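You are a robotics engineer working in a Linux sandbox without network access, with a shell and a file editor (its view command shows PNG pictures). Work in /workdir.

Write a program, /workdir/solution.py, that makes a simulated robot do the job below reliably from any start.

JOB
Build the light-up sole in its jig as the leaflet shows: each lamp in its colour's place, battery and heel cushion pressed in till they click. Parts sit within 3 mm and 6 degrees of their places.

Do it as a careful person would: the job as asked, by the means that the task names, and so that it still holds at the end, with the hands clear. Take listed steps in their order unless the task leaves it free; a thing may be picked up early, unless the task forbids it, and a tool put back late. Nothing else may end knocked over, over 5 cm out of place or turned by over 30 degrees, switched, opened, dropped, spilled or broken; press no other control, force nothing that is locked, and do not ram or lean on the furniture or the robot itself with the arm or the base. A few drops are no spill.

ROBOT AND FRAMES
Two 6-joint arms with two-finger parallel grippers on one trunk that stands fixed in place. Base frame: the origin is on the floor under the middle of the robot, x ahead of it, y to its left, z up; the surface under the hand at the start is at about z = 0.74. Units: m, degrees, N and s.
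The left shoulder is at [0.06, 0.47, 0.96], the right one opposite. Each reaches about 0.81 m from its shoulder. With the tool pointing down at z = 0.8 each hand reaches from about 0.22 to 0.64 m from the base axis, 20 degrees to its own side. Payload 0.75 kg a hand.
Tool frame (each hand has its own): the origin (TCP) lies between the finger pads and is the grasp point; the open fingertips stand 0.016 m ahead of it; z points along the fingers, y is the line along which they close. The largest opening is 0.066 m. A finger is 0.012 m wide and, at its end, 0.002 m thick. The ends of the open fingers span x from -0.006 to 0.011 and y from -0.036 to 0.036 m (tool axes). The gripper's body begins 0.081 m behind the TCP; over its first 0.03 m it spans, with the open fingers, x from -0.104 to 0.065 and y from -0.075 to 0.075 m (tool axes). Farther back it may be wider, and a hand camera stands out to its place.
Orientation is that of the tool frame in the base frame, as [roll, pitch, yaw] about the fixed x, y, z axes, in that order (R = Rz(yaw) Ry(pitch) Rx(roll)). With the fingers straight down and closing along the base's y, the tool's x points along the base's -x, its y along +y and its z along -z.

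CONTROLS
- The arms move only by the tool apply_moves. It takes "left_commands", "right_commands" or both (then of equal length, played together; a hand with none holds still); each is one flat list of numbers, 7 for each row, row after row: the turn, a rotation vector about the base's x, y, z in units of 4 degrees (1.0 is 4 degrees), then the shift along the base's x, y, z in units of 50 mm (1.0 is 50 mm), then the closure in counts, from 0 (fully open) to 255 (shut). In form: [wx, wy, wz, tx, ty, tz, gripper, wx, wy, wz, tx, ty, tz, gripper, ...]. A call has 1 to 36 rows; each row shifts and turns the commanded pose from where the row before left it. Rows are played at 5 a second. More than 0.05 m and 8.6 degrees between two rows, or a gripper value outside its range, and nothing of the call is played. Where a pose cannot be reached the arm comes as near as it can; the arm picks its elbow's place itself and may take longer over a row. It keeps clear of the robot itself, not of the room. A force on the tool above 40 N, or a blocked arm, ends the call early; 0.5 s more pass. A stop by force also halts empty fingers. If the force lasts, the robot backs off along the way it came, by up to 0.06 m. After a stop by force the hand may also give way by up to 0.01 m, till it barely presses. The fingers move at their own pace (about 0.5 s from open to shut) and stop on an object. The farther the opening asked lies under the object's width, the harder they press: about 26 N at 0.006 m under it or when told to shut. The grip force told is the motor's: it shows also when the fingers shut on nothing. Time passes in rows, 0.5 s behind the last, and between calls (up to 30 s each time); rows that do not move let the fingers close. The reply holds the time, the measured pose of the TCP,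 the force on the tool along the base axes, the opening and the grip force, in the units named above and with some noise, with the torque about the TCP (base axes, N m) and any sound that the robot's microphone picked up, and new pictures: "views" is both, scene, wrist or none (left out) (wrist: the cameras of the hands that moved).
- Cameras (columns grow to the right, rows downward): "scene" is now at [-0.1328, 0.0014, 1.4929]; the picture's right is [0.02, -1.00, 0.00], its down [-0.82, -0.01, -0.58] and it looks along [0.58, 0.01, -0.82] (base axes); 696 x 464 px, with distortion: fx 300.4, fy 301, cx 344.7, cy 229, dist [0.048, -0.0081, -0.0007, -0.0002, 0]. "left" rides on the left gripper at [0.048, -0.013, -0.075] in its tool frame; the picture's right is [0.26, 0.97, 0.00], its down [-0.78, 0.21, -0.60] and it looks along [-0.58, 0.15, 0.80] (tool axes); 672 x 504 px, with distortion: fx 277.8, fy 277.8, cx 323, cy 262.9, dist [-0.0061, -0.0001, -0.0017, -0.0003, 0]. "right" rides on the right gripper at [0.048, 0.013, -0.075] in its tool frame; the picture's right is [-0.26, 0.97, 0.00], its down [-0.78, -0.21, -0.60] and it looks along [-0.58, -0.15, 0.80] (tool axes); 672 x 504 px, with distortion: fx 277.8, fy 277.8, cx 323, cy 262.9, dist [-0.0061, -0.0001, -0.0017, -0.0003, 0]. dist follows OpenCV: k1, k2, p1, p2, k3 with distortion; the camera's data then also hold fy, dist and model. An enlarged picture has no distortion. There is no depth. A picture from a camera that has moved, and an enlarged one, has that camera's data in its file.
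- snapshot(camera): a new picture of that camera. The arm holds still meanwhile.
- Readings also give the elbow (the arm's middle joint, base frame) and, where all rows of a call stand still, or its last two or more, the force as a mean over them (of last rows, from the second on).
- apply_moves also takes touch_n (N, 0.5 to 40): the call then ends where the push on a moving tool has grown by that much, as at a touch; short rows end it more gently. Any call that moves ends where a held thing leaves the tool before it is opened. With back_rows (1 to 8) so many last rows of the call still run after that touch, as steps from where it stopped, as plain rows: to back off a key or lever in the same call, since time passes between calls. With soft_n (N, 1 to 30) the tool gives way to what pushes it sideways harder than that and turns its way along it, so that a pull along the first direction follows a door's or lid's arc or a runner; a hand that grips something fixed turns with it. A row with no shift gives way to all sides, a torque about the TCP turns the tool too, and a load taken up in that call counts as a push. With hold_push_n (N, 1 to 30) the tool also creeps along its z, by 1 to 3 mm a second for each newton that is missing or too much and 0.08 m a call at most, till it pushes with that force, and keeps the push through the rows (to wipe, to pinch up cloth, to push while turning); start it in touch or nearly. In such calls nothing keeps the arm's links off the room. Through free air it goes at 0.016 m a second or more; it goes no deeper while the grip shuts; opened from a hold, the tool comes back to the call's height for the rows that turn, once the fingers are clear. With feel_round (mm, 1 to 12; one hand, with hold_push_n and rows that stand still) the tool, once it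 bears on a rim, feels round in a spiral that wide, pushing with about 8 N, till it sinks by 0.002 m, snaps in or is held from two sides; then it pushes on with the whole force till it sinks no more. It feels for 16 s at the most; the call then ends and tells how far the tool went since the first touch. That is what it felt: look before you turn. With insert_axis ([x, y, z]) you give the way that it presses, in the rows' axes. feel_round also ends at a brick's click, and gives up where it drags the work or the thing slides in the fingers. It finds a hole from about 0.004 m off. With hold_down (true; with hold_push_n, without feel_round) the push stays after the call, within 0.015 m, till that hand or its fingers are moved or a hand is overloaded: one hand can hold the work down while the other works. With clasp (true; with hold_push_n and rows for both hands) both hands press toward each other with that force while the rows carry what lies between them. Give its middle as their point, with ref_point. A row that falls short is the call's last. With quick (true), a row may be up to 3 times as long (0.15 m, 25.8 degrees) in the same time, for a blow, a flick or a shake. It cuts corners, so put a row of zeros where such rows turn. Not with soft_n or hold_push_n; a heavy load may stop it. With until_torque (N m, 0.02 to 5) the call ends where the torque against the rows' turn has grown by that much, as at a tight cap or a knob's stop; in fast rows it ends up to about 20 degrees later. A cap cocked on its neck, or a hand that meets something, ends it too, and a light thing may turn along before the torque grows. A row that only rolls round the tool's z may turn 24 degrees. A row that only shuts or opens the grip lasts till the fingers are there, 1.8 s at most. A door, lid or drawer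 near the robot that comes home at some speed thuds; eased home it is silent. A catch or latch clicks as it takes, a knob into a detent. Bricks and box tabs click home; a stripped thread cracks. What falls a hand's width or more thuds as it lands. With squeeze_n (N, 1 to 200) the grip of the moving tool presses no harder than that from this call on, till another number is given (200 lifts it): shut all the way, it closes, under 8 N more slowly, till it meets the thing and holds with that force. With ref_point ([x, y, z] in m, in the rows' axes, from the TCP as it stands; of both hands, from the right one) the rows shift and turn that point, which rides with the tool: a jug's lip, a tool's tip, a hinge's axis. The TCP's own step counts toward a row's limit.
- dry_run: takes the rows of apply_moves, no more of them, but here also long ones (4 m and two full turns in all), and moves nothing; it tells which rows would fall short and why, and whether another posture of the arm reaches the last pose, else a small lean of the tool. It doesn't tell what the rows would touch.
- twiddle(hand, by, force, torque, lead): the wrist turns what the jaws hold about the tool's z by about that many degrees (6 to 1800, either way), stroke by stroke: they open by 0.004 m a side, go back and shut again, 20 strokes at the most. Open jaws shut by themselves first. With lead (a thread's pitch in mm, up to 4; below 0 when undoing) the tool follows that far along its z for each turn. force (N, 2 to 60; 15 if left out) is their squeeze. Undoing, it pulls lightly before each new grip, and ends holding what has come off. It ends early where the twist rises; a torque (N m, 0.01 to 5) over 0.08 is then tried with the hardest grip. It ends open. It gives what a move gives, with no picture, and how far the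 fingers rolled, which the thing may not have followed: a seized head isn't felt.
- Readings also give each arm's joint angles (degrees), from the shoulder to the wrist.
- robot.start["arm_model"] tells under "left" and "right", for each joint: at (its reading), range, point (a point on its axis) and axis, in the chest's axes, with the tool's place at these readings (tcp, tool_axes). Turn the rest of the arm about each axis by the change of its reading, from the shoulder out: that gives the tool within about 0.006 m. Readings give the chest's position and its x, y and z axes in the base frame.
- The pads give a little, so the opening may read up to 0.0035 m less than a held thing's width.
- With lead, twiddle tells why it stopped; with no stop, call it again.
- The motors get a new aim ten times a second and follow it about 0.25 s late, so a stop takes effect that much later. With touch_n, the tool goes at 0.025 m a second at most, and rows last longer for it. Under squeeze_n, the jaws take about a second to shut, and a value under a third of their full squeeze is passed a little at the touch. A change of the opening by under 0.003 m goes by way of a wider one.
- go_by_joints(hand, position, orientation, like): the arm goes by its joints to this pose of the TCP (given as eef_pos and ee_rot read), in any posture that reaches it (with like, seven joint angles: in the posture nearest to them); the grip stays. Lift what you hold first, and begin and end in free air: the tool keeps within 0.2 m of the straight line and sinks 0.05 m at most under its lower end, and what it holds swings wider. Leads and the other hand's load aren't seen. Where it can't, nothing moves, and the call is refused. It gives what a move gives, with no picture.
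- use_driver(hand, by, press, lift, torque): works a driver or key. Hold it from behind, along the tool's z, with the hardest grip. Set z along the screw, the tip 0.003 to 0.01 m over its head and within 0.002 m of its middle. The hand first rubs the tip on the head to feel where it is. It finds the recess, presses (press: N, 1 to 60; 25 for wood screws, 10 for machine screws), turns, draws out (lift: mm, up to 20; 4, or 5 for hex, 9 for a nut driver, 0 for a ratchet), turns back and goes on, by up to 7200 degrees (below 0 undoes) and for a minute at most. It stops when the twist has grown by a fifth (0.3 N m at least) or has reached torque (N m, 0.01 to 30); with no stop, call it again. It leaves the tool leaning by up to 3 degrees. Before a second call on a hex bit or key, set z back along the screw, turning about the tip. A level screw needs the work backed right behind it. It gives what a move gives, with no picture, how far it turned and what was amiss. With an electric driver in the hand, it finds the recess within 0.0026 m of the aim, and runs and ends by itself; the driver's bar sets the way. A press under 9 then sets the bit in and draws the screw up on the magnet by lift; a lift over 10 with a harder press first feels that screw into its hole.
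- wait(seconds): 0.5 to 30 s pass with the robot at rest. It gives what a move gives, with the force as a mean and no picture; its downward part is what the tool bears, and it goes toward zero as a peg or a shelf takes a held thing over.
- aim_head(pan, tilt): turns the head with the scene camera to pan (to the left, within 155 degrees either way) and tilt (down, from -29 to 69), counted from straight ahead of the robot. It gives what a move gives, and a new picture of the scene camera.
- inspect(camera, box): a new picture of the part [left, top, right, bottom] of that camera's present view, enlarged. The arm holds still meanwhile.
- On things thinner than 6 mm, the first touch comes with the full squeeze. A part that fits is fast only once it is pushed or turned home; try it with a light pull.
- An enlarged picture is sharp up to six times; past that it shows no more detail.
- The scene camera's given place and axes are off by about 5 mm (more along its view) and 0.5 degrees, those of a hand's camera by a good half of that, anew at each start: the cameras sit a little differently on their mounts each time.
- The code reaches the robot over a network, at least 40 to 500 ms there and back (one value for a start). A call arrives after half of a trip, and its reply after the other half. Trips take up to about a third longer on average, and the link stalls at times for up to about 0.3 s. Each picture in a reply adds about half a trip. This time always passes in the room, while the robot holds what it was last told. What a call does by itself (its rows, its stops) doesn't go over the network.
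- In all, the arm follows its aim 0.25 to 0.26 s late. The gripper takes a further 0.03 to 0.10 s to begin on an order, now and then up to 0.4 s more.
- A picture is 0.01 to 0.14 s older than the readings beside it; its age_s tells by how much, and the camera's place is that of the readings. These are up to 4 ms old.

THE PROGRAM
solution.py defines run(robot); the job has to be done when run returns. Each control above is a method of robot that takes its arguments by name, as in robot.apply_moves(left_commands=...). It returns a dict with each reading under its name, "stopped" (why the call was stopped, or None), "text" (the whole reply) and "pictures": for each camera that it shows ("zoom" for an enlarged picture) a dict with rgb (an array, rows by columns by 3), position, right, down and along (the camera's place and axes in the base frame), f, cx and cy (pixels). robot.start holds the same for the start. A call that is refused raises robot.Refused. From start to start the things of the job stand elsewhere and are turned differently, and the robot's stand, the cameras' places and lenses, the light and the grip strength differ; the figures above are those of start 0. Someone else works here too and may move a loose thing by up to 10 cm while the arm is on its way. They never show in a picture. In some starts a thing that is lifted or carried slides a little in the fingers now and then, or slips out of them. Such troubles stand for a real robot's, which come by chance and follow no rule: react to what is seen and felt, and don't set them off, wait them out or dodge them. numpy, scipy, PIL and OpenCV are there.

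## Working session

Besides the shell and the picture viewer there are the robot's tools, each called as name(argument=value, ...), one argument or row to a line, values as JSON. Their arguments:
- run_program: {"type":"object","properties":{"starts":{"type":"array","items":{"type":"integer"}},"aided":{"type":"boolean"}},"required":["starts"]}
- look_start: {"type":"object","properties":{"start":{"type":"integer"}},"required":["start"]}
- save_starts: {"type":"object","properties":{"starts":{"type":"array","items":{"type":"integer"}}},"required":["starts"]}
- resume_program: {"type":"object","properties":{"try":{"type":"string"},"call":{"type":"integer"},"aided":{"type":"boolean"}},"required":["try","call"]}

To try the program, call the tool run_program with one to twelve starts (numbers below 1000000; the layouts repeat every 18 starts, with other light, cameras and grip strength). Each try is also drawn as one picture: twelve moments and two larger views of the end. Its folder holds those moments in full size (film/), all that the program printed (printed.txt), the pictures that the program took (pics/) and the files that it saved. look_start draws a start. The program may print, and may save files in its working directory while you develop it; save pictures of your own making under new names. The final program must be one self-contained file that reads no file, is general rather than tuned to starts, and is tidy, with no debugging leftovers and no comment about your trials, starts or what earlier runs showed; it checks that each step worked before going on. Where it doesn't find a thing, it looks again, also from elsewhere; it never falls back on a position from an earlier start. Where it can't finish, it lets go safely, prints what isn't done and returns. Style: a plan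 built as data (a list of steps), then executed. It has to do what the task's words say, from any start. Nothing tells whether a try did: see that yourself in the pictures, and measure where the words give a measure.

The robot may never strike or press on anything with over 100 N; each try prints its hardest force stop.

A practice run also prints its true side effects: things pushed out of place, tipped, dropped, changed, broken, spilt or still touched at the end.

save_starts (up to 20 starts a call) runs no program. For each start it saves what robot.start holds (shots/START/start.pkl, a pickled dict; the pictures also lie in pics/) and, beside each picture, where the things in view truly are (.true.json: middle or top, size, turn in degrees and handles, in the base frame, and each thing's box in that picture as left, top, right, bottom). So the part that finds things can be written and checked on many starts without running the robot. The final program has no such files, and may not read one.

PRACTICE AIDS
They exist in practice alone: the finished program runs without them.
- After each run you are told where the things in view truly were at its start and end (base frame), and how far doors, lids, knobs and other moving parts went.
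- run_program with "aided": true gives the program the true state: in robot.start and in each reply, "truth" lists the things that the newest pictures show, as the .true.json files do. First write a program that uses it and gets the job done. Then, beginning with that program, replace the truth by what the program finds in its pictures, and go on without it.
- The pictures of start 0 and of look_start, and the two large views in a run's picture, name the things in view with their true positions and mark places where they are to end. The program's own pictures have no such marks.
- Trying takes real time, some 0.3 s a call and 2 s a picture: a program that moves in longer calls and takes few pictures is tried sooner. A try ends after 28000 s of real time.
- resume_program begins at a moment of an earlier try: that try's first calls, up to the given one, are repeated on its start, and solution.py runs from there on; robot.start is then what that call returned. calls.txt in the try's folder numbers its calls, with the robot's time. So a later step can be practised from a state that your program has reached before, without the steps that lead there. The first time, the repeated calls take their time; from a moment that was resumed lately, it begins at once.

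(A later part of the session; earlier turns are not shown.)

```bash
cd /workdir; cat src/70_job.py
```

```text
# ----------------------------------------------------------------------------------------- the job

ATTEMPTS = 10  # for each step
TROUBLES = Setback, ArithmeticError, ValueError, cv2.error  # the last three: from a picture that defeats a fit
SEATED = 1.8, 2.6, 3  # how far above its seat a part may seem to be: once set in, once pressed, and later on
MOST_DRAG = 1.8  # a seat that has been dragged farther aside is slid back


class Job:
    def __init__(self, robot):
        self.link = Link(robot)
        self.arms = [Arm(self.link, side) for side in ('left', 'right')]
        self.grasps = {kind: grasps_of(kind, kind.grips, self.arms) for kind in KINDS}
        self.bench = None
        self.attempts, self.presses = Counter(), Counter()

    def prepare(self):
        """Clears the view, finds the things, calibrates the arms and brings awkward parts nearer."""
        self.withdraw()
        self.bench = Bench(self.link)
        self.bench.survey()
        for arm in self.arms * 3:
            if len(arm.sightings) < SIGHTINGS - 1:
                self.attempt(self.calibrate, arm)
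        if min(len(arm.sightings) for arm in self.arms) < SIGHTINGS - 2:
            raise Setback('the hands do not see the outsole well enough')
        for _ in range(4):
            self.bench.survey()
            if not self.attempt(self.gather):
                break

    def calibrate(self, arm):
        """Lets an arm learn its errors by looking at the outsole from several sides."""
        sole, postures = self.bench.sole, plan_sightings(arm, self.bench)
        if len(postures) < 2:
            postures += plan_sightings(arm, self.bench, distances=(410, 490))
        for joints in postures:
            arm.travel(joints, self.bench.terrain())
            doubt = 60 if len(arm.sightings) < 2 else 30
            view = arm.look(put(sole, at_height(inset(OUTSOLE, -0.6 * doubt), 0)))
            guess = match_sole(view, sole, np.array([doubt, doubt]), range(-9, 10, 3), (0.88, 0.94, 1, 1.06, 1.12))
            fit = fit_sole(view, guess, (15, 15, 15, 6, 6, 6), 7)
            fit = fit_sole(view, fit.pose, (15, 15, 15, 6, 6, 6), 2)
            note('sighting', arm.side, arm.joints, fit.share, fit.count, gap(sole, fit.pose))
            if fit.share > 0.7 and fit.count > 300:
                arm.sightings.append((arm.joints, sole @ inv(fit.pose) @ view.pose))
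                arm.calibrate()

    # ---- taking and putting down

    def measure_loose(self, arm, kind, pose):
        """The pose of a loose part that is thought to lie here, from the hand's camera."""
        room = kind.radius + 28
        view = arm.look(put(pose, at_height(circle(2 * room, 8), 8)))
        flat = pose[2, 3] == TABLE_Z
        if kind is MIDSOLE:
            fit = fit_part(view, kind, pose, (8, 8, 1, 0.3, 0.3, 8) if flat else (10, 10, 10, 5, 5, 8), 6)
            fit = fit_part(view, kind, fit.pose, (3, 3, 1, 1, 1, 3), 3)
            note('loose', kind.name, fit.share, fit.count, gap(pose, fit.pose))
            if fit.share < 0.6:
                raise Setback('the midsole is no longer where it was')
            return level(fit.pose, TABLE_Z) if flat and lean_of(fit.pose) < 1.2 else fit.pose
        if not flat:
            fit = fit_part(view, kind, pose, (6, 6, 1, 1, 1, 10), 6)
            centres = [put(seen, (0, 0, kind.height / 2)) for seen in (pose, fit.pose)]
            centre = crossing((self.bench.eye[:3, 3], centres[0]), (view.pose[:3, 3], centres[1]))
            note('stray', kind.name, fit.share, fit.count, gap(pose, fit.pose), centre - centres[0])
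            return shift(*centre - centres[1]) @ fit.pose if fit.share > 0.25 else pose
        chart = Chart(pose[:2, 3] - room - 15, pose[:2, 3] + room + 15, TABLE_Z + 8, step=0.5)
        near = [part.pose for _, part in find_parts(view, chart, self.bench.jig, [self.bench.outsole])
                if part.kind is kind]
        if not near:
            raise Setback(f'the {kind.name} is no longer where it was')
        found = min(near, key=lambda other: norm(other[:2, 3] - pose[:2, 3]))
        twist = 0 if kind.repeat == ROUND else wrap(yaw_of(found) - yaw_of(pose), kind.repeat)
        guess = shift(*found[:3, 3]) @ turn('z', yaw_of(pose) + twist)
        fit = fit_part(view, kind, guess, (8, 8, 1, 0.3, 0.3, 8), 3)
        note('loose', kind.name, fit.share, fit.count, gap(guess, fit.pose), gap(pose, fit.pose)[[0, 1, 5]])
        if fit.share < 0.4:
            raise Setback(f'the {kind.name} does not look as it should')
        camera_under = arm.tool()[2, 0] < -0.2  # it then sees too flat to better the scene camera
        return pose if camera_under and norm(gap(pose, fit.pose)[[0, 1, 5]]) < 12 else level(fit.pose, TABLE_Z)

    def measure_held(self, grasp, kind, held, view):
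        """The pose of the held part in the tool's axes, or None if it is not about where it was."""
        grip, tool = grasp.grip, grasp.arm.tool()
        pivot = shift(grip.x, grip.y, kind.height - grip.depth + 3) @ turn('z', grip.heading)
        spread = (2.5, 0.5 if kind is MIDSOLE else 0.15, 0.2, 0.3, 0.4, 3)
        fit = fit_part(view, kind, tool @ held, spread, 3 if kind is MIDSOLE else 2.2, pivot=pivot)
        note('held', fit.share, fit.count, gap(np.eye(4), inv(tool @ held @ pivot) @ fit.pose @ pivot))
        return inv(tool) @ fit.pose if fit.share > (0.75 if kind is MIDSOLE else 0.3) else None

    def pick(self, part, carry):
        """Takes a part up. Returns its pose in the tool's axes."""
        kind, (_, _, arm, hold, grip, opening) = part.kind, carry.grasp
        arm.closure = 255 * (1 - opening / FULL_OPENING)
        terrain = self.bench.terrain(without=part)
        between_fingers = shift(y=arm.mount[1, 3] / 2)  # the camera looks from one side
        arm.travel(arm.above(carry.start @ hold @ between_fingers, HOVER), terrain)
        pose = self.measure_loose(arm, kind, carry.start)
        if norm(gap(carry.start, pose)[[0, 1, 5]]) > 10 and not stances(arm, hold, [pose], terrain, opening):
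            raise Setback(f'the {kind.name} has been moved')
        descent, play = Descent(arm, inv(hold), pose), (opening - grip.width) / 2
        for _ in range(5):
            descent.rise(grip.depth + 9)
            if not any(norm(descent.sink(grip.depth + over)[:2]) < max(play / 3, 1.5) for over in (5, 4, 3.5, 3)):
                continue
            for height in (3, 1, 0, -0.5, -1):
                miss = descent.sink(height)
                if miss[2] < 0.9:
                    break
            if -1.6 < miss[2] < 0.9 and norm(miss[:2]) < 2.2:
                break
        else:
            raise Setback(f'the fingers do not get round the {kind.name}')
        arm.set_jaws(0)
        note('grip', kind.name, grip.width, arm.opening, arm.reading('grasp_force'))
        if not -6 < arm.opening - grip.width < 4:
            arm.set_jaws(opening)
            raise Setback(f'the jaws missed the {kind.name}')
        held = inv(arm.tool()) @ pose
        held[1, 3] = inv(hold)[1, 3]
        view = arm.look(put(pose, at_height(circle(2 * kind.radius + 50, 8), 8)))
        seen = self.measure_held(carry.grasp, kind, held, view)
        return held if seen is None else seen

    def bring(self, grasp, kind, held, pose, terrain):
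        """Lifts the held part and takes it to a place above this pose."""
        arm = grasp.arm
        load = put(held, kind.corners)
        arm.glide(shift(z=max(CARRY_Z + 2 - put(arm.tool(), load)[:, 2].min(), 12)) @ arm.tool())
        arm.travel(arm.above(pose @ grasp.hold, max(CARRY_Z + 1 - pose[2, 3], 14)), terrain, load)
        if arm.opening < grasp.grip.width - 6:
            raise Setback(f'the {kind.name} has slipped out of the fingers')

    def lay_down(self, grasp, kind, held, pose, terrain):
        arm = grasp.arm
        self.bring(grasp, kind, held, pose, terrain)
        descent = Descent(arm, held, pose)
        descent.rise(12)
        descent.sink(4)
        descent.bear([(0, 0, z) for z in (2, 0, -1, -1)], (0, 0, 0.5, 1.5))
        arm.set_jaws(grasp.opening)

    # ---- setting in

    def sight(self, grasp, step, held):
        """Measures the held part and, in the same picture, what it is to go into.

        Returns the part's pose in the tool's axes, and the pose of the sole.
        """
        bench, arm, kind = self.bench, grasp.arm, step.kind
        view = arm.look(put(bench.seat(step), at_height(circle(max(130, 2.4 * kind.radius), 8), 8)))
        _keep(view, 'hover', held=held, tool=arm.tool(), kind=kind.name, sole=bench.sole, done=len(bench.done), grip=tuple(grasp.grip))
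        seen = self.measure_held(grasp, kind, held, view)
        if seen is None or norm(put(seen, kind.top) - put(held, kind.top), axis=1).max() > 2 + kind.radius / 70:
            raise Setback(f'the {kind.name} has slid in the fingers')
        view = view.without([put(arm.tool() @ seen, kind.corners)])
        if step.base:
            base = step.carrier
            fit = fit_part(view, base.kind, bench.seat(base), (3, 3, 0.7, 0.3, 0.3, 2), 2.5, base.depth)
            sole = fit.pose @ inv(shift(*base.seat))
        else:
            fit = fit_sole(view, bench.sole, (3, 3, 1, 0.4, 0.4, 1), 3, bench.done)
            sole = fit.pose
        note('base', fit.share, fit.count, gap(bench.seat(step), sole @ shift(*step.seat)))
        return seen, sole if fit.share > 0.6 else bench.sole

    def has_clicked(self, step):
        return step.base is not None and self.link.catches >= step.catches

    def set_in(self, step, carry, held):
        """Finds the opening with the held part, and lets go of it there."""
        arm, kind = carry.grasp.arm, step.kind
        mouth = level(inv(self.bench.sole) @ carry.end, step.rim)
        planned = step.rim - (carry.end[2, 3] - SOLE_Z)
        depth = min(planned + 1, set_depth(step, put(inv(held), TIP - (TIP_HALF, 0, 0))[2]))
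        entered = min(0.55 * depth, 3)
        aside = shift(x={MIDSOLE: -75, CUSHION: -42}.get(kind, 0))
        for _ in range(2):
            arm.glide(shift(z=11) @ aside @ self.bench.sole @ mouth @ inv(held))
            held, sole = self.sight(carry.grasp, step, held)
            descent = Descent(arm, held, sole @ mouth)
            if aside[0, 3]:
                descent.rise(10)
            for height in (6, 4, 3):
                descent.sink(height)
            for _ in range(5):
                miss = descent.sink(2.5)
                if norm(miss[:2]) < 1.2 or miss[2] < 0.5:
                    break
            miss = descent.bear([(0, 0, z) for z in (1.5, 0.5, -0.5, -1, -1, -1)], (0, 0, 0, 0.5, 1, 1.5))
            for radius in (0.8, 1, 1.2, 1.5, 1.8, 2.2):
                before = miss[2]
                if before < 0.7 - depth or self.has_clicked(step):
                    break
                descent.trim[[0, 1, 5]] -= 0.5 * miss[[0, 1, 5]]
                miss = descent.bear(list(at_height(circle(2 * radius, 6), -1)) + [(0, 0, -1)], 1.5)
                if before - 0.3 < miss[2] < (2 - depth if radius < 1.5 else -entered):
                    break
            note('SET', kind.name, depth, miss)
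            if miss[2] < -entered or self.has_clicked(step):
                if kind is MIDSOLE:  # it has play on the lamps, and the outsole in the jig
                    descent.centre(sole @ inv(self.bench.sole) @ self.bench.home @ mouth)
                elif step.base is MIDSOLE:
                    descent.centre(shift(*-self.bench.drag_of(step)) @ descent.goal)
                    arm.follow([arm.joints])  # a finger that bore on the midsole would shove it while opening
                    note('EASED', descent.miss())
                arm.set_jaws(carry.grasp.grip.width + 5)
                return
            descent.rise(11, pace=5)
        raise Setback(f'the {kind.name} does not go in')

    def fetch(self, step):
        """Takes a part of the step's kind to its seat, or to a place from which that can be done."""
        bench, kind = self.bench, step.kind
        bench.add_stray(step)
        if not any(part.kind is kind for part in bench.loose):
            self.search(kind)
        parts = [part for part in bench.loose if part.kind is kind]
        if not parts:
            raise Setback(f'no {kind.name} is to be seen')
        plans = [(plan_carry(bench, self.grasps[kind], step, part, direct=part.pose[2, 3] == TABLE_Z), part)
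                 for part in parts]
        plans = [(carry, part) for carry, part in plans if carry]
        if plans:
            self.move(step, *min(plans, key=lambda plan: (plan[1].pose[2, 3] == TABLE_Z, plan[0].cost)))
        elif kind is MIDSOLE:
            self.shove(parts[0])
        else:
            raise Setback(f'the {kind.name} lies where no hand can take it')

    def gather(self):
        """Brings a part nearer that the built sole would shut in. Returns whether there was one."""
        bench = self.bench
        for part in bench.loose:
            last = max(index for index, step in enumerate(PLAN) if step.kind is part.kind)
            if last and not can_take(self.grasps[part.kind], part, bench.terrain(without=part, after=PLAN[:last])):
                carry = plan_carry(bench, self.grasps[part.kind], PLAN[last], part, direct=False)
                note('gather', part.kind.name, part.pose[:3, 3], carry and carry.cost)
                if carry:
                    self.move(PLAN[last], carry, part)
                    return True
        return False

    def move(self, step, carry, part):
        bench, kind = self.bench, step.kind
        grasp, terrain = carry.grasp, bench.terrain(without=part)
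        note('PLAN', kind.name, grasp.arm.side, carry.to_seat, carry.cost, grasp.grip.width, 'tilt', 180 - lean_of(grasp.hold), grasp.grip.depth, grasp.opening, part.pose[:3, 3], grasp.arm.solve(carry.start @ grasp.hold), grasp.arm.solve(carry.end @ grasp.hold))
        held = None
        try:
            held = self.pick(part, carry)
            if carry.to_seat:
                self.bring(grasp, kind, held, carry.end, terrain)
                self.set_in(step, carry, held)
            else:
                self.lay_down(grasp, kind, held, carry.end, terrain)
        except Setback as setback:
            self.distrust(kind, grasp)
            if held is None or grasp.arm.opening < grasp.grip.width - 6 or 'left the tool' in str(setback):
                raise
            print(f'Putting the {kind.name} back: {setback}.')
            self.lay_down(grasp, kind, held, carry.start, terrain)

    def distrust(self, kind, failed):
        """Makes a grasp that has failed, and those like it, less likely to be chosen again."""
        def doubt(grasp):
            return (grasp.arm is failed.arm) * (0.5 * (grasp.grip == failed.grip) + np.allclose(grasp.hold, failed.hold))

        grasps = [grasp._replace(cost=grasp.cost + doubt(grasp)) for grasp in self.grasps[kind]]
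        self.grasps[kind] = sorted(grasps, key=lambda grasp: grasp.cost)

    def reach_down(self, touch):
        """Lowers the shut fingertips to a point. Returns the descent."""
        _, arm, tool, point = touch
        arm.closure = 255
        arm.travel(arm.above(tool, 32), self.bench.terrain())
        descent = Descent(arm, inv(tool) @ shift(*point), shift(*point))
        descent.rise(16)
        for height in (11, 9, 7):
            descent.sink(height)
        descent.bear([(0, 0, z) for z in (5, 3.5, 2, 1, 0)], 0)
        return descent

    def shove(self, part):
        """Pushes the midsole, which the jaws cannot get round where it lies, over the table."""
        shove = plan_shove(self.bench, self.arms, self.grasps[MIDSOLE], part)
        if not shove:
            raise Setback('the midsole lies where no hand can take it or push it')
        note('SHOVE', shove.touch.arm.side, shove.cost, shove.touch.cost, 180 - lean_of(shove.touch.tool), part.pose[:2, 3], yaw_of(part.pose), put(inv(part.pose), shove.touch.point), shove.way)
        descent = self.reach_down(shove.touch)
        descent.arm.glide(descent.tool_at(shove.way), pace=8)

    def press(self, step, rise, drag):
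        """Presses a part home with the shut fingertips, harder and harder, and takes back the drag."""
        kind = step.kind
        towards_high_side = 0.4 * rise.where if kind.radius > 25 and rise.high - rise.low > 1.5 else (0, 0)
        point = put(self.bench.seat(step), (*towards_high_side, kind.height))
        touch = plan_touch(self.arms, point, self.bench.terrain())
        if not touch:
            raise Setback(f'no hand can reach to press the {kind.name}')
        note('PRESS', kind.name, touch.arm.side, rise, 180 - lean_of(touch.tool))
        descent = self.reach_down(touch)
        for push in (1, 2.5, 4, 6, 8, 10) if step.base else (1, 2, 3):
            if self.has_clicked(step):
                break
            descent.bear([(0, 0, 0)] * 2 if step.base else at_height(circle(3, 6), 0), push)
        if norm(drag) > MOST_DRAG:
            descent.centre(shift(*descent.miss()[:2] - drag) @ descent.goal)
        descent.rise(32)

    def search(self, kind):
        """Looks for a part with the hands' cameras, from high over the table."""
        for arm in self.arms:
            for waist in (60, 35, 10):
                arm.travel(np.array([waist, 10, 85, 0, 65, 0]), self.bench.terrain())
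                self.bench.take_note(entry for entry in self.bench.parts_in(arm.look()) if entry[1].kind is kind)
            arm.park(self.bench.terrain())
            if any(part.kind is kind for part in self.bench.loose):
                return

    def withdraw(self):
        """Lets go, and takes both hands out of the way."""
        for arm in self.arms * 3:
            if not arm.parked:
                with contextlib.suppress(Setback):
                    if arm.closure == 255 and arm.opening > 3:
                        arm.set_jaws(arm.opening + 8)
                    if arm.tool()[2, 3] < 900:
                        arm.glide(shift(z=max(15, 815 - arm.tool()[2, 3])) @ arm.tool())
                    arm.park(self.bench.terrain() if self.bench else Terrain([]))

    # ---- the plan

    def complete(self, step):
        """Works until the camera shows this step, and all before it, as done."""
        while step not in self.bench.done:
            self.advance()

    def sits(self, step, rise, stage):
        return rise.high < SEATED[0 if step.kind is MIDSOLE else stage]  # its size lets it be measured well

    def review(self):
        """Looks anew, and opens again every done step whose part is seen to have come out."""
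        bench = self.bench
        bench.survey()
        uncovered = any(part.kind is MIDSOLE for part in bench.loose)
        for step in [step for step in bench.done if uncovered or step.kind is MIDSOLE]:
            if not self.sits(step, bench.rise_of(step, sure=0.25), 2) or step.base and not self.has_clicked(step):
                bench.done.remove(step)

    def advance(self):
        """Checks the first open step, and does the next thing that it needs."""
        self.review()
        bench = self.bench
        step = bench.to_do()[0]
        rise, drag, presses = bench.rise_of(step), bench.drag_of(step), self.presses[step]
        _keep(bench.close_up, 'check', sole=bench.sole, done=len(bench.done))
        fast = not step.base or self.has_clicked(step) and norm(drag) <= MOST_DRAG
        if self.sits(step, rise, min(presses, 1)) and (fast or presses >= 2):
            bench.accept(step)
            self.link.catches = step.catches if step.base else min(self.link.catches, step.catches)
            note('DONE', step.kind.name)
            return
        self.attempts[step] += 1
        if self.attempts[step] > ATTEMPTS:
            raise Setback(f'the {step.kind.name} is not in its place after {ATTEMPTS} attempts')
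        if rise.low < step.depth - 0.8 and presses < 2:
            self.presses[step] += 1
            self.attempt(self.press, step, rise, drag)
        else:
            self.presses[step] = 0
            self.attempt(self.fetch, step)

    def attempt(self, action, *arguments):
        """Does an action and then withdraws the hands. Returns its result, or True after a setback."""
        try:
            return action(*arguments)
        except TROUBLES as trouble:
            note('SETBACK', trouble)
            print(f'Looking again: {trouble}.')
            return True
        finally:
            self.withdraw()


def run(robot):
    job = Job(robot)
    try:
        job.prepare()
        for step in PLAN:
            job.complete(step)
        print('The sole is built.')
    except TROUBLES as trouble:
        job.withdraw()
        left = job.bench.to_do() if job.bench else PLAN
        print(f'Giving up: {trouble}. Not done: {", ".join(step.kind.name for step in left)}.')
```

```bash
cd /workdir; cat src/50_bench.py; cat dev/build.py dev/hook.py dev/x7.py dev/x8.py dev/mk_mid.py dev/y3.py dev/ed.py dev/t63.py
```

```text
# --------------------------------------------------------------------------------------- the bench

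class Terrain:
    """How high things stand over the table, with a small and with a generous margin round them."""

    chart = Chart((-300, -1100), (1200, 1100), TABLE_Z)

    def __init__(self, bodies):
        self.heights = {}
        for name, margin in (('tight', 1.5), ('roomy', 7)):
            image = self.heights[name] = np.zeros(self.chart.shape, np.uint8)
            for body in sorted(bodies, key=lambda body: body[:, 2].max()):
                outline, height = hull(self.chart.cells(body)), int(np.clip(body[:, 2].max() - TABLE_Z + 0.5, 0, 255))
                fill(image, outline, height)
                cv2.polylines(image, [np.round(outline).astype(np.int32)], True, height, int(2 * margin))

    def under(self, points, margin='tight'):
        cells = np.clip(self.chart.cells(points) + 0.5, 0, np.array(self.chart.shape[::-1]) - 1).astype(int)
        return TABLE_Z + self.heights[margin][cells[:, 1], cells[:, 0]]

    def clearance(self, points, margin='tight'):
        """How far the points stay above the things on the table."""
        ground = self.under(points, margin)
        return np.where(ground > TABLE_Z, points[:, 2] - ground, 99).min()


ROBOT_STAND = block((-300, 185), (-800, 800), (TABLE_Z, 835))
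Rise = namedtuple('Rise', 'low high where')  # of a part's lowest and highest corner, and where the highest is


class Bench:
    """What the scene camera tells: where the sole, the leaflet and the loose parts are."""

    def __init__(self, link):
        self.link, self.loose, self.done = link, [], []
        for tilt in (45, 38, 52):
            self.overview = link.call('aim_head', pan=0, tilt=tilt)['pictures']['scene']
            self.eye = camera_pose(self.overview)
            guess = match_sole(View(self.overview, self.eye), shift(520, 0, SOLE_Z) @ turn('z', -90),
                               np.array([180, 420]), range(-30, 31, 5))
            view = self.look(put(guess, block((-150, 150), (-70, 70), [0])))
            guess = match_sole(view, guess, np.array([16, 16]), range(-4, 5, 2))
            fit = fit_sole(view, guess, (15, 15, 10, 1, 1, 3), 4)
            if fit.share > 0.7:
                break
        else:
            raise Setback('the outsole is not to be seen')
        self.sole = self.home = level(fit.pose, SOLE_Z)
        self.eye = self.sole @ inv(fit.pose) @ self.eye
        plates = [block((-134.5, 134.5), (-65, 65), (-22, -14)), block((-156, 156), (-13, 13), (-22, -19))]
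        bolts = [block((x - 5, x + 5), (-5, 5), (-22, -15)) for x in (-145.5, 145.5)]
        pins = [block((x - 5.5, x + 5.5), (y - 5.5, y + 5.5), (-14, -5)) for x, y in JIG_PINS]
        self.outsole = put(self.sole, np.vstack([at_height(inset(OUTSOLE, -1), z) for z in (-14, 0)]))
        self.jig = [put(self.sole, body) for body in plates + bolts + pins] + [self.outsole]
        self.frame = put(self.sole, block((-165, 165), (-70, 70), [0]))
        self.close_up = self.look(self.frame)
        self.stages = [self.close_up.picture]  # how the sole looked before each step
        self.find_table()

    def look(self, at):
        box = View(self.overview, self.eye).box_round(at)
        return View(self.link.call('inspect', camera='scene', box=box)['pictures']['zoom'], self.eye)

    def find_table(self):
        """Finds how wide the table is, and the leaflet that stands on it."""
        view, chart = View(self.overview, self.eye), Chart((230, -1000), (900, 1000), TABLE_Z, step=3.0)
        table, = chart.of(view, view.tint('table'))
        patches = cv2.connectedComponents((table > 0.5).astype(np.uint8))[1]
        table = patches == 1 + np.bincount(patches.ravel(), minlength=2)[1:].argmax()
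        across = chart.low[1] + chart.step * np.flatnonzero(table[:, 20:120].mean(axis=1) > 0.4)
        if len(across) < 100:
            raise Setback('the table is not to be seen')
        self.span = across.min() + 15, across.max() - 15
        cover = ~table & (chart.drawing(block((230, 905), self.span, [0])[[0, 1, 3, 2]]) > 0)
        cover = (cover & (chart.drawing(*map(hull, (body[:, :2] for body in self.jig))) == 0)).astype(np.uint8)
        cover = cv2.morphologyEx(cv2.morphologyEx(cover, cv2.MORPH_CLOSE, np.ones((3, 3))), cv2.MORPH_OPEN, np.ones((41, 15)))
        self.leaflet = []
        for border in cv2.findContours(cover, cv2.RETR_EXTERNAL, cv2.CHAIN_APPROX_NONE)[0]:
            outline = chart.points(border[:, 0])
            if outline[:, 0].max() > 890:
                foot = np.array([outline[(outline @ (1, -side)).argmin()] + (-6, 8 * side) for side in (-1, 1)])
                self.leaflet.append(np.vstack([at_height(foot + (back, 0), z)
                                               for back in (0, 160) for z in (TABLE_Z, 1020)]))

    def survey(self):
        """Looks over the table and the sole. The arms have to be out of the way."""
        low, high = self.span
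        found = []
        for left, right in ((low, low + 0.6 * (high - low)), (high - 0.6 * (high - low), high)):
            found += self.parts_in(self.look(block((330, 860), (left, right), [TABLE_Z])))
        self.loose = []
        self.take_note(found)
        self.close_up = self.look(self.frame)
        view = self.close_up.without(self.built(self.done + self.to_do()[:1]))
        fit = fit_sole(view, self.sole, (2, 2, 0.01, 0.01, 0.01, 1.5), 2.5)
        if fit.share > 0.8:
            self.sole = level(fit.pose, SOLE_Z)

    def parts_in(self, view):
        chart = Chart((200, self.span[0]), (880, self.span[1]), TABLE_Z + 8)
        found = find_parts(view.without(self.leaflet, margin=0), chart, self.jig + self.built(self.done),
                           [self.outsole] + self.built(self.done))
        return [(score, self.settled(part, view)) for score, part in found]

    def take_note(self, found):
        for _, part in sorted(found, key=lambda entry: -entry[0]):
            if all(norm(part.pose[:2, 3] - other.pose[:2, 3]) > max(part.kind.radius, other.kind.radius) * 0.4 + 6
                   for other in self.loose):
                self.loose.append(part)

    def settled(self, part, view):
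        """The part, slid along the line of sight till it rests on the table, the jig or the sole."""
        heights = np.arange(790, TABLE_Z - 1, -1)
        feet = np.array([[*view.cast(part.pose[:3, 3], z), z] for z in heights])
        foot = feet[np.argmax(Terrain(self.jig + self.built(self.done)).under(feet) >= heights)]
        return Part(part.kind, shift(*foot - part.pose[:3, 3]) @ part.pose)

    def rise_of(self, step, sure=0.45):
        """How far a part that is in its opening stands above its seat; infinitely far if it is not there."""
        kind, seat = step.kind, self.seat(step)
        leans = np.where(np.ptp(kind.outline, axis=0)[::-1] > 20, 3, 0.4)  # a narrow part cannot lean much
        spread = (3, 3, 3, 2, 2, 2) if kind is MIDSOLE else (0.7, 0.3, 4, *leans, 1)
        fit = fit_part(self.close_up, kind, seat, spread, 3, step.depth)
        top = put(inv(seat) @ fit.pose, kind.top)
        moved = top - kind.top
        note('rise', kind.name, fit.share, moved[:, 2].min(), moved[:, 2].max(), norm(moved[:, :2], axis=1).max())
        astray = norm(moved[:, :2], axis=1).max() > 2.5 + kind.radius / 100 or moved[:, 2].mean() < -3
        if astray or fit.share < sure or not has_its_colour(self.close_up, kind, fit.pose):
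            return Rise(math.inf, math.inf, None)
        return Rise(moved[:, 2].min(), moved[:, 2].max(), top[top[:, 2].argmax(), :2])

    def drag_of(self, step):
        """How far the work has dragged a seat in the midsole sideways; the other seats stay where they are."""
        if step.base is not MIDSOLE:
            return np.zeros(2)
        fit = fit_part(self.close_up, MIDSOLE, self.seat(step.carrier), (3, 3, 0.3, 0.3, 0.1, 2), 3)
        note('drag', fit.share, (put(fit.pose, np.subtract(step.seat, step.carrier.seat)) - put(self.home, step.seat))[:2])
        return (put(fit.pose, np.subtract(step.seat, step.carrier.seat)) - put(self.home, step.seat))[:2]

    def add_stray(self, step):
        """Looks on the jig and the sole for the step's part, if one of its kind is not accounted for."""
        kind, index = step.kind, PLAN.index(step)
        if sum(part.kind is kind for part in self.loose) < sum(other.kind is kind for other in self.to_do()):
            known = self.built([other for other in self.done if other in PLAN[index:]])
            known += [put(part.pose, part.kind.corners) for part in self.loose]
            earlier = View(self.stages[index], self.eye)
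            pose = find_newcomer(self.close_up.without(known, margin=0), earlier, kind, self.sole[:3, 3])
            if pose is not None:
                self.take_note([(0, self.settled(Part(kind, pose), self.close_up))])

    def accept(self, step):
        self.done.append(step)
        if len(self.done) == len(self.stages):
            self.stages.append(self.close_up.picture)

    def to_do(self):
        return [step for step in PLAN if step not in self.done]

    def seat(self, step):
        return self.sole @ shift(*step.seat)

    def built(self, steps):
        return [put(self.seat(step), step.kind.above(step.depth)) for step in steps]

    def terrain(self, without=None, after=None):
        """The things on the table but for one loose part, as they are now or will be after these steps."""
        spare = shift(z=2)  # a finger may come to rest on what a part is set into, but on nothing else
        loose = [put(spare @ part.pose, part.kind.corners) for part in self.loose if part is not without]
        steps = after or self.done
        built = [body if step.kind in (MODULE, MIDSOLE) else put(spare, body) for step, body in zip(steps, self.built(steps))]
        return Terrain([ROBOT_STAND] + self.jig + self.leaflet + built + loose)
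"""Concatenate src into solution.py; with arguments, append dev files; without, strip the notes."""
import sys, glob, re
def text(extra=()):
    return ''.join(open(f).read() for f in sorted(glob.glob('/workdir/src/*.py')))+''.join('\n\n'+open(f).read() for f in extra)
if __name__=='__main__':
    t=text(sys.argv[1:])
    if len(sys.argv)==1: t=re.sub(r'^ +(note|_keep)\(.*\n','',t,flags=re.M)
    open('/workdir/solution.py','w').write(t); compile(t,'solution.py','exec'); print(t.count('\n'),'lines')
import pickle as _pickle, time as _time, traceback as _tb
np.set_printoptions(precision=2, suppress=True, linewidth=220)
_LOG = []
_STATE = {'calls': 0}
_NOTES = open('notes.txt', 'w')
def note(*a):
    print(f"[{_STATE['calls']}]", *[round(float(x), 2) if isinstance(x, (float, np.floating)) else x for x in a], flush=True, file=_NOTES)
    if a[0] == 'SETBACK' and not isinstance(a[1], Setback): _tb.print_exc()
class _Rec:
    def __init__(s, robot): s.r = robot; s.start = robot.start; s.Refused = robot.Refused
    def __getattr__(s, name):
        def f(**k):
            r = getattr(s.r, name)(**k); _STATE['calls'] += 1
            _LOG.append((_STATE['calls'], name, k, {a: b for a, b in r.items() if a != 'pictures'}))
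            if r.get('stopped') or 'out of reach' in r['text']: note('STOP', r.get('stopped'), [l for l in r['text'].split('\n') if 'reach' in l])
            if r.get('heard'): note('HEARD', r['heard'])
            return r
        return f
_VIEWS = []
_old_view = View.__init__
def _keep(view, tag, **extra):
    _pickle.dump(dict(rgb=cv2.imencode('.png', view.rgb.astype(np.uint8))[1], clear=np.packbits(view.clear > 0.5), pose=view.pose, focal=view.focal, centre=view.centre, bend=view.bend, **extra),
                 open(f"v{_STATE['calls']:04d}_{tag}.pkl", 'wb'))
_old_look = Arm.look
def _look(self, *a, **k):
    v = _old_look(self, *a, **k); _keep(v, self.side, tool=self.tool(), joints=self.joints, opening=self.opening); return v
Arm.look = _look
_old_blook = Bench.look
def _blook(self, *a, **k):
    v = _old_blook(self, *a, **k); _keep(v, 'scene'); return v
Bench.look = _blook
def _finish():
    _pickle.dump(_LOG, open('log.pkl', 'wb'))
_plain_run = run
_old_survey = Bench.survey
_old_init = Job.__init__
def _init(self, robot):
    _old_init(self, robot); _STATE['job'] = self
Job.__init__ = _init
def _survey(self):
    if not _STATE.get('leaflet') and self.leaflet:
        _STATE['leaflet'] = 1
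        self.look(self.leaflet[0][[0, 1, 2, 3]] * (1, 1, 0.0) + np.array([[0, 0, 740]] * 2 + [[60, 0, 960]] * 2))
    _old_survey(self)
    _pickle.dump(dict(sole=self.sole, eye=self.eye, leaflet=self.leaflet, span=self.span, jig=self.jig, outsole=self.outsole,
                      loose=[(p.kind.name, p.pose) for p in self.loose], done=[PLAN.index(s) for s in self.done],
                      errors=[a.errors for a in _STATE['job'].arms]), open(f"b{_STATE['calls']:04d}.pkl", 'wb'))
Bench.survey = _survey
def run(robot):
    try: _plain_run(_Rec(robot))
    except Exception: _tb.print_exc()
    import resource; note('memory', resource.getrusage(0).ru_maxrss // 1024, 'cpu', _time.process_time())
    _finish()
_old_ps=plan_sightings
def plan_sightings(arm,bench,distances=(190,230,280,340)):
    return [] if arm.side=='right' and distances[0]<400 else _old_ps(arm,bench,distances)
"""mk_mid.py RUN CALL body.py : a debug build that takes up the state of RUN at CALL and runs body(job)."""
from lib import *
import base64, os
run, call, body = sys.argv[1], int(sys.argv[2]), sys.argv[3]
f=[f for f in sorted(glob.glob(f'/workdir/runs/{run}/b*.pkl'))]
d=pickle.load(open([x for x in f if int(x[-8:-4])<=call][-1],'rb')); d['home']=pickle.load(open(f[0],'rb'))['sole']
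L=pickle.load(open(f'/workdir/runs/{run}/log.pkl','rb'))
d['aims']=[]; d['closure']=[]
for side in ('left','right'):
    j=[x for x in joint_log(run,side,0,call) ]
    last=[(n,name,k) for n,name,k,r in L if n<=call and (side+'_commands' in k or k.get('hand')==side)][-1]
    d['aims'].append((last[1]=='go_by_joints', np.delete(last[2]['like'],2) if last[1]=='go_by_joints' else j[-1][1][-1]))
    d['closure'].append([k[side+'_commands'][-1] for n,name,k,r in L if n<=call and side+'_commands' in k][-1])
d['catches']=sum(str(r.get('heard')).count('snap')-str(r.get('heard')).count('pop') for n,name,k,r in L if n<=call)
st=pickle.load(open('/workdir/shots/0/start.pkl','rb'))
src=build.text(['/workdir/dev/hook.py','/workdir/dev/x7.py',body])+f'''
_D=_pickle.loads(__import__('base64').b64decode({base64.b64encode(pickle.dumps(d))!r}))
def _plain_run(robot):
    first=robot.start
    robot.start=dict(first, pictures={{s: robot.snapshot(camera=s)['pictures'][s] for s in ('left','right','scene')}})
    job=Job(robot); _STATE['leaflet']=1
    b=job.bench=Bench.__new__(Bench); b.link=job.link
    for k in ('sole','eye','leaflet','span','jig','outsole','home'): setattr(b,k,_D[k])
    b.overview=robot.start['pictures']['scene']; b.frame=put(b.sole, block((-165,165),(-70,70),[0]))
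    b.loose=[Part({{k.name:k for k in KINDS}}[n],p) for n,p in _D['loose']]; b.done=[PLAN[i] for i in _D['done']]
    b.close_up=b.look(b.frame); b.stages=[b.close_up.picture]*(len(b.done)+1); job.link.catches=_D['catches']
    for a,e,aim,c in zip(job.arms,_D['errors'],_D['aims'],_D['closure']):
        a.errors=e; a.closure=c
        a.parked,a.aim=aim
    body(job)
'''
open('/workdir/solution.py','w').write(src); compile(src,'s','exec')
def body(job):
    for step in PLAN: job.complete(step)
    print('built')
def sub(f,a,b):
    f='/workdir/'+f; s=open(f).read(); assert s.count(a)==1,(f,a,s.count(a)); open(f,'w').write(s.replace(a,b))
def cut(f,a,b,new):
    f='/workdir/'+f; s=open(f).read(); i=s.index(a); j=s.index(b,i) if b else len(s); open(f,'w').write(s[:i]+new+s[j:])
G,T,A,V,B,P,J=['src/'+n+'.py' for n in('10_geometry','20_things','30_arm','40_vision','50_bench','60_planner','70_job')]
"""Planner on random layouts: each part's place is taken from some known layout (relative to the sole) and jittered."""
from lib import *
L=pickle.load(open('/tmp/layouts.pkl','rb')); S=np.array([[60,470],[60,-470]])
st=pickle.load(open('/workdir/shots/0/start.pkl','rb')); ARMS=[Arm(FakeLink(st),s) for s in ('left','right')]
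GR={k:grasps_of(k,k.grips,ARMS) for k in KINDS}
def polygap(a,b):
    pa,_=trace(a,3.0); h=hull(b[:,:2]); return min(-cv2.pointPolygonTest(h,tuple(map(float,p[:2])),True) for p in pa)
def layout(seed):
    rng=np.random.default_rng(seed); d=L[rng.integers(18)]; e=L[rng.integers(18)]
    mv=shift(rng.normal(0,6),e['sole'][1,3]-d['sole'][1,3]+rng.normal(0,25))
    if d['sole'][0,3]>590: mv[1,3]=rng.normal(0,15); mv[0,3]=-abs(mv[0,3])
    b=Bench.__new__(Bench); b.sole=b.home=mv@d['sole']; b.jig=[put(mv,j) for j in d['jig']]; b.outsole=put(mv,d['outsole'])
    b.leaflet=[put(mv,l) for l in d['leaflet']]; b.span=np.array(d['span'])+mv[1,3]; b.done=[]; b.loose=[]
    for step in sorted(PLAN,key=lambda s:-s.kind.radius):
        k=step.kind
        while True:
            o=L[rng.integers(18)]; c=[p for n,p in o['loose'] if n==k.name or k in LAMPS and 'lamp' in n]; p=c[rng.integers(len(c))]
            pose=shift(*(p[:2,3]-o['sole'][:2,3]+b.sole[:2,3]+rng.normal(0,25,2)),740)@turn('z',rng.uniform(0,360)*(k.repeat!=ROUND))
            poly=put(pose,at_height(k.outline,0))
            if norm(pose[:2,3]-S,axis=1).min()>726 or poly[:,0].min()<235 or poly[:,1].min()<b.span[0] or poly[:,1].max()>b.span[1]: continue
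            if min(polygap(poly,j) for j in b.jig[:2])<5 or min(polygap(poly,j) for j in b.leaflet)<20: continue
            if all(polygap(poly,put(q.pose,at_height(q.kind.outline,0)))>20 for q in b.loose): break
        b.loose.append(Part(k,pose))
    for a in ARMS: a.errors=rng.normal(0,1,15)*np.r_[.4,.3,.4,1,1,1.5,5,6,2,np.zeros(6)]
    return b
def moved(b,part,pose): b.loose=[p for p in b.loose if p is not part]+([Part(part.kind,pose)] if pose is not None else [])
def simulate(b):
    log=[]
    if min(len(plan_sightings(a,b)) for a in ARMS)<5: log.append(('few sightings',99))
    for _ in range(4):
        for part in b.loose:
            last = max(index for index, step in enumerate(PLAN) if step.kind is part.kind)
            if last and not can_take(GR[part.kind], part, b.terrain(without=part, after=PLAN[:last])):
                carry = plan_carry(b, GR[part.kind], PLAN[last], part, direct=False)
                if carry: log.append(('gather '+part.kind.name,carry.cost,carry.grasp.grip.risk)); moved(b,part,carry.end); break
        else: break
    for step in PLAN:
        k=step.kind
        for n in range(8):
            plans=[]
            for part in [p for p in b.loose if p.kind is k]:
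                carry=plan_carry(b,GR[k],step,part,True) or (k is MIDSOLE and plan_slide(b,ARMS,GR[k],part))
                if carry: plans.append((carry,part))
            if not plans: return log,('FAIL no plan',k.name,[(p.pose[:2,3],round(yaw_of(p.pose))) for p in b.loose if p.kind is k])
            carry,part=min(plans,key=lambda p:p[0].cost); log.append((k.name+('' if carry.to_seat else ' relay'),carry.cost,carry.grasp.grip.risk))
            moved(b,part,None if carry.to_seat else carry.end)
            if carry.to_seat: break
        else: return log,('FAIL loops',k.name)
        b.done.append(step)
        try: assert plan_touch(ARMS,put(b.seat(step),(0,0,k.height)),b.terrain())
        except AssertionError: log.append(('NO PRESS '+k.name,99,0))
    return log,None
if __name__=='__main__':
    for seed in range(int(sys.argv[1]),int(sys.argv[2])):
        t=time.time(); b=layout(seed); log,fail=simulate(b)
        print(seed,b.sole[:2,3].round(),len(log),round(time.time()-t),[(l[0],round(float(l[1]),1),l[-1]) for l in log if l[1]>10 or l[-1]>5],fail or '',flush=True)
```

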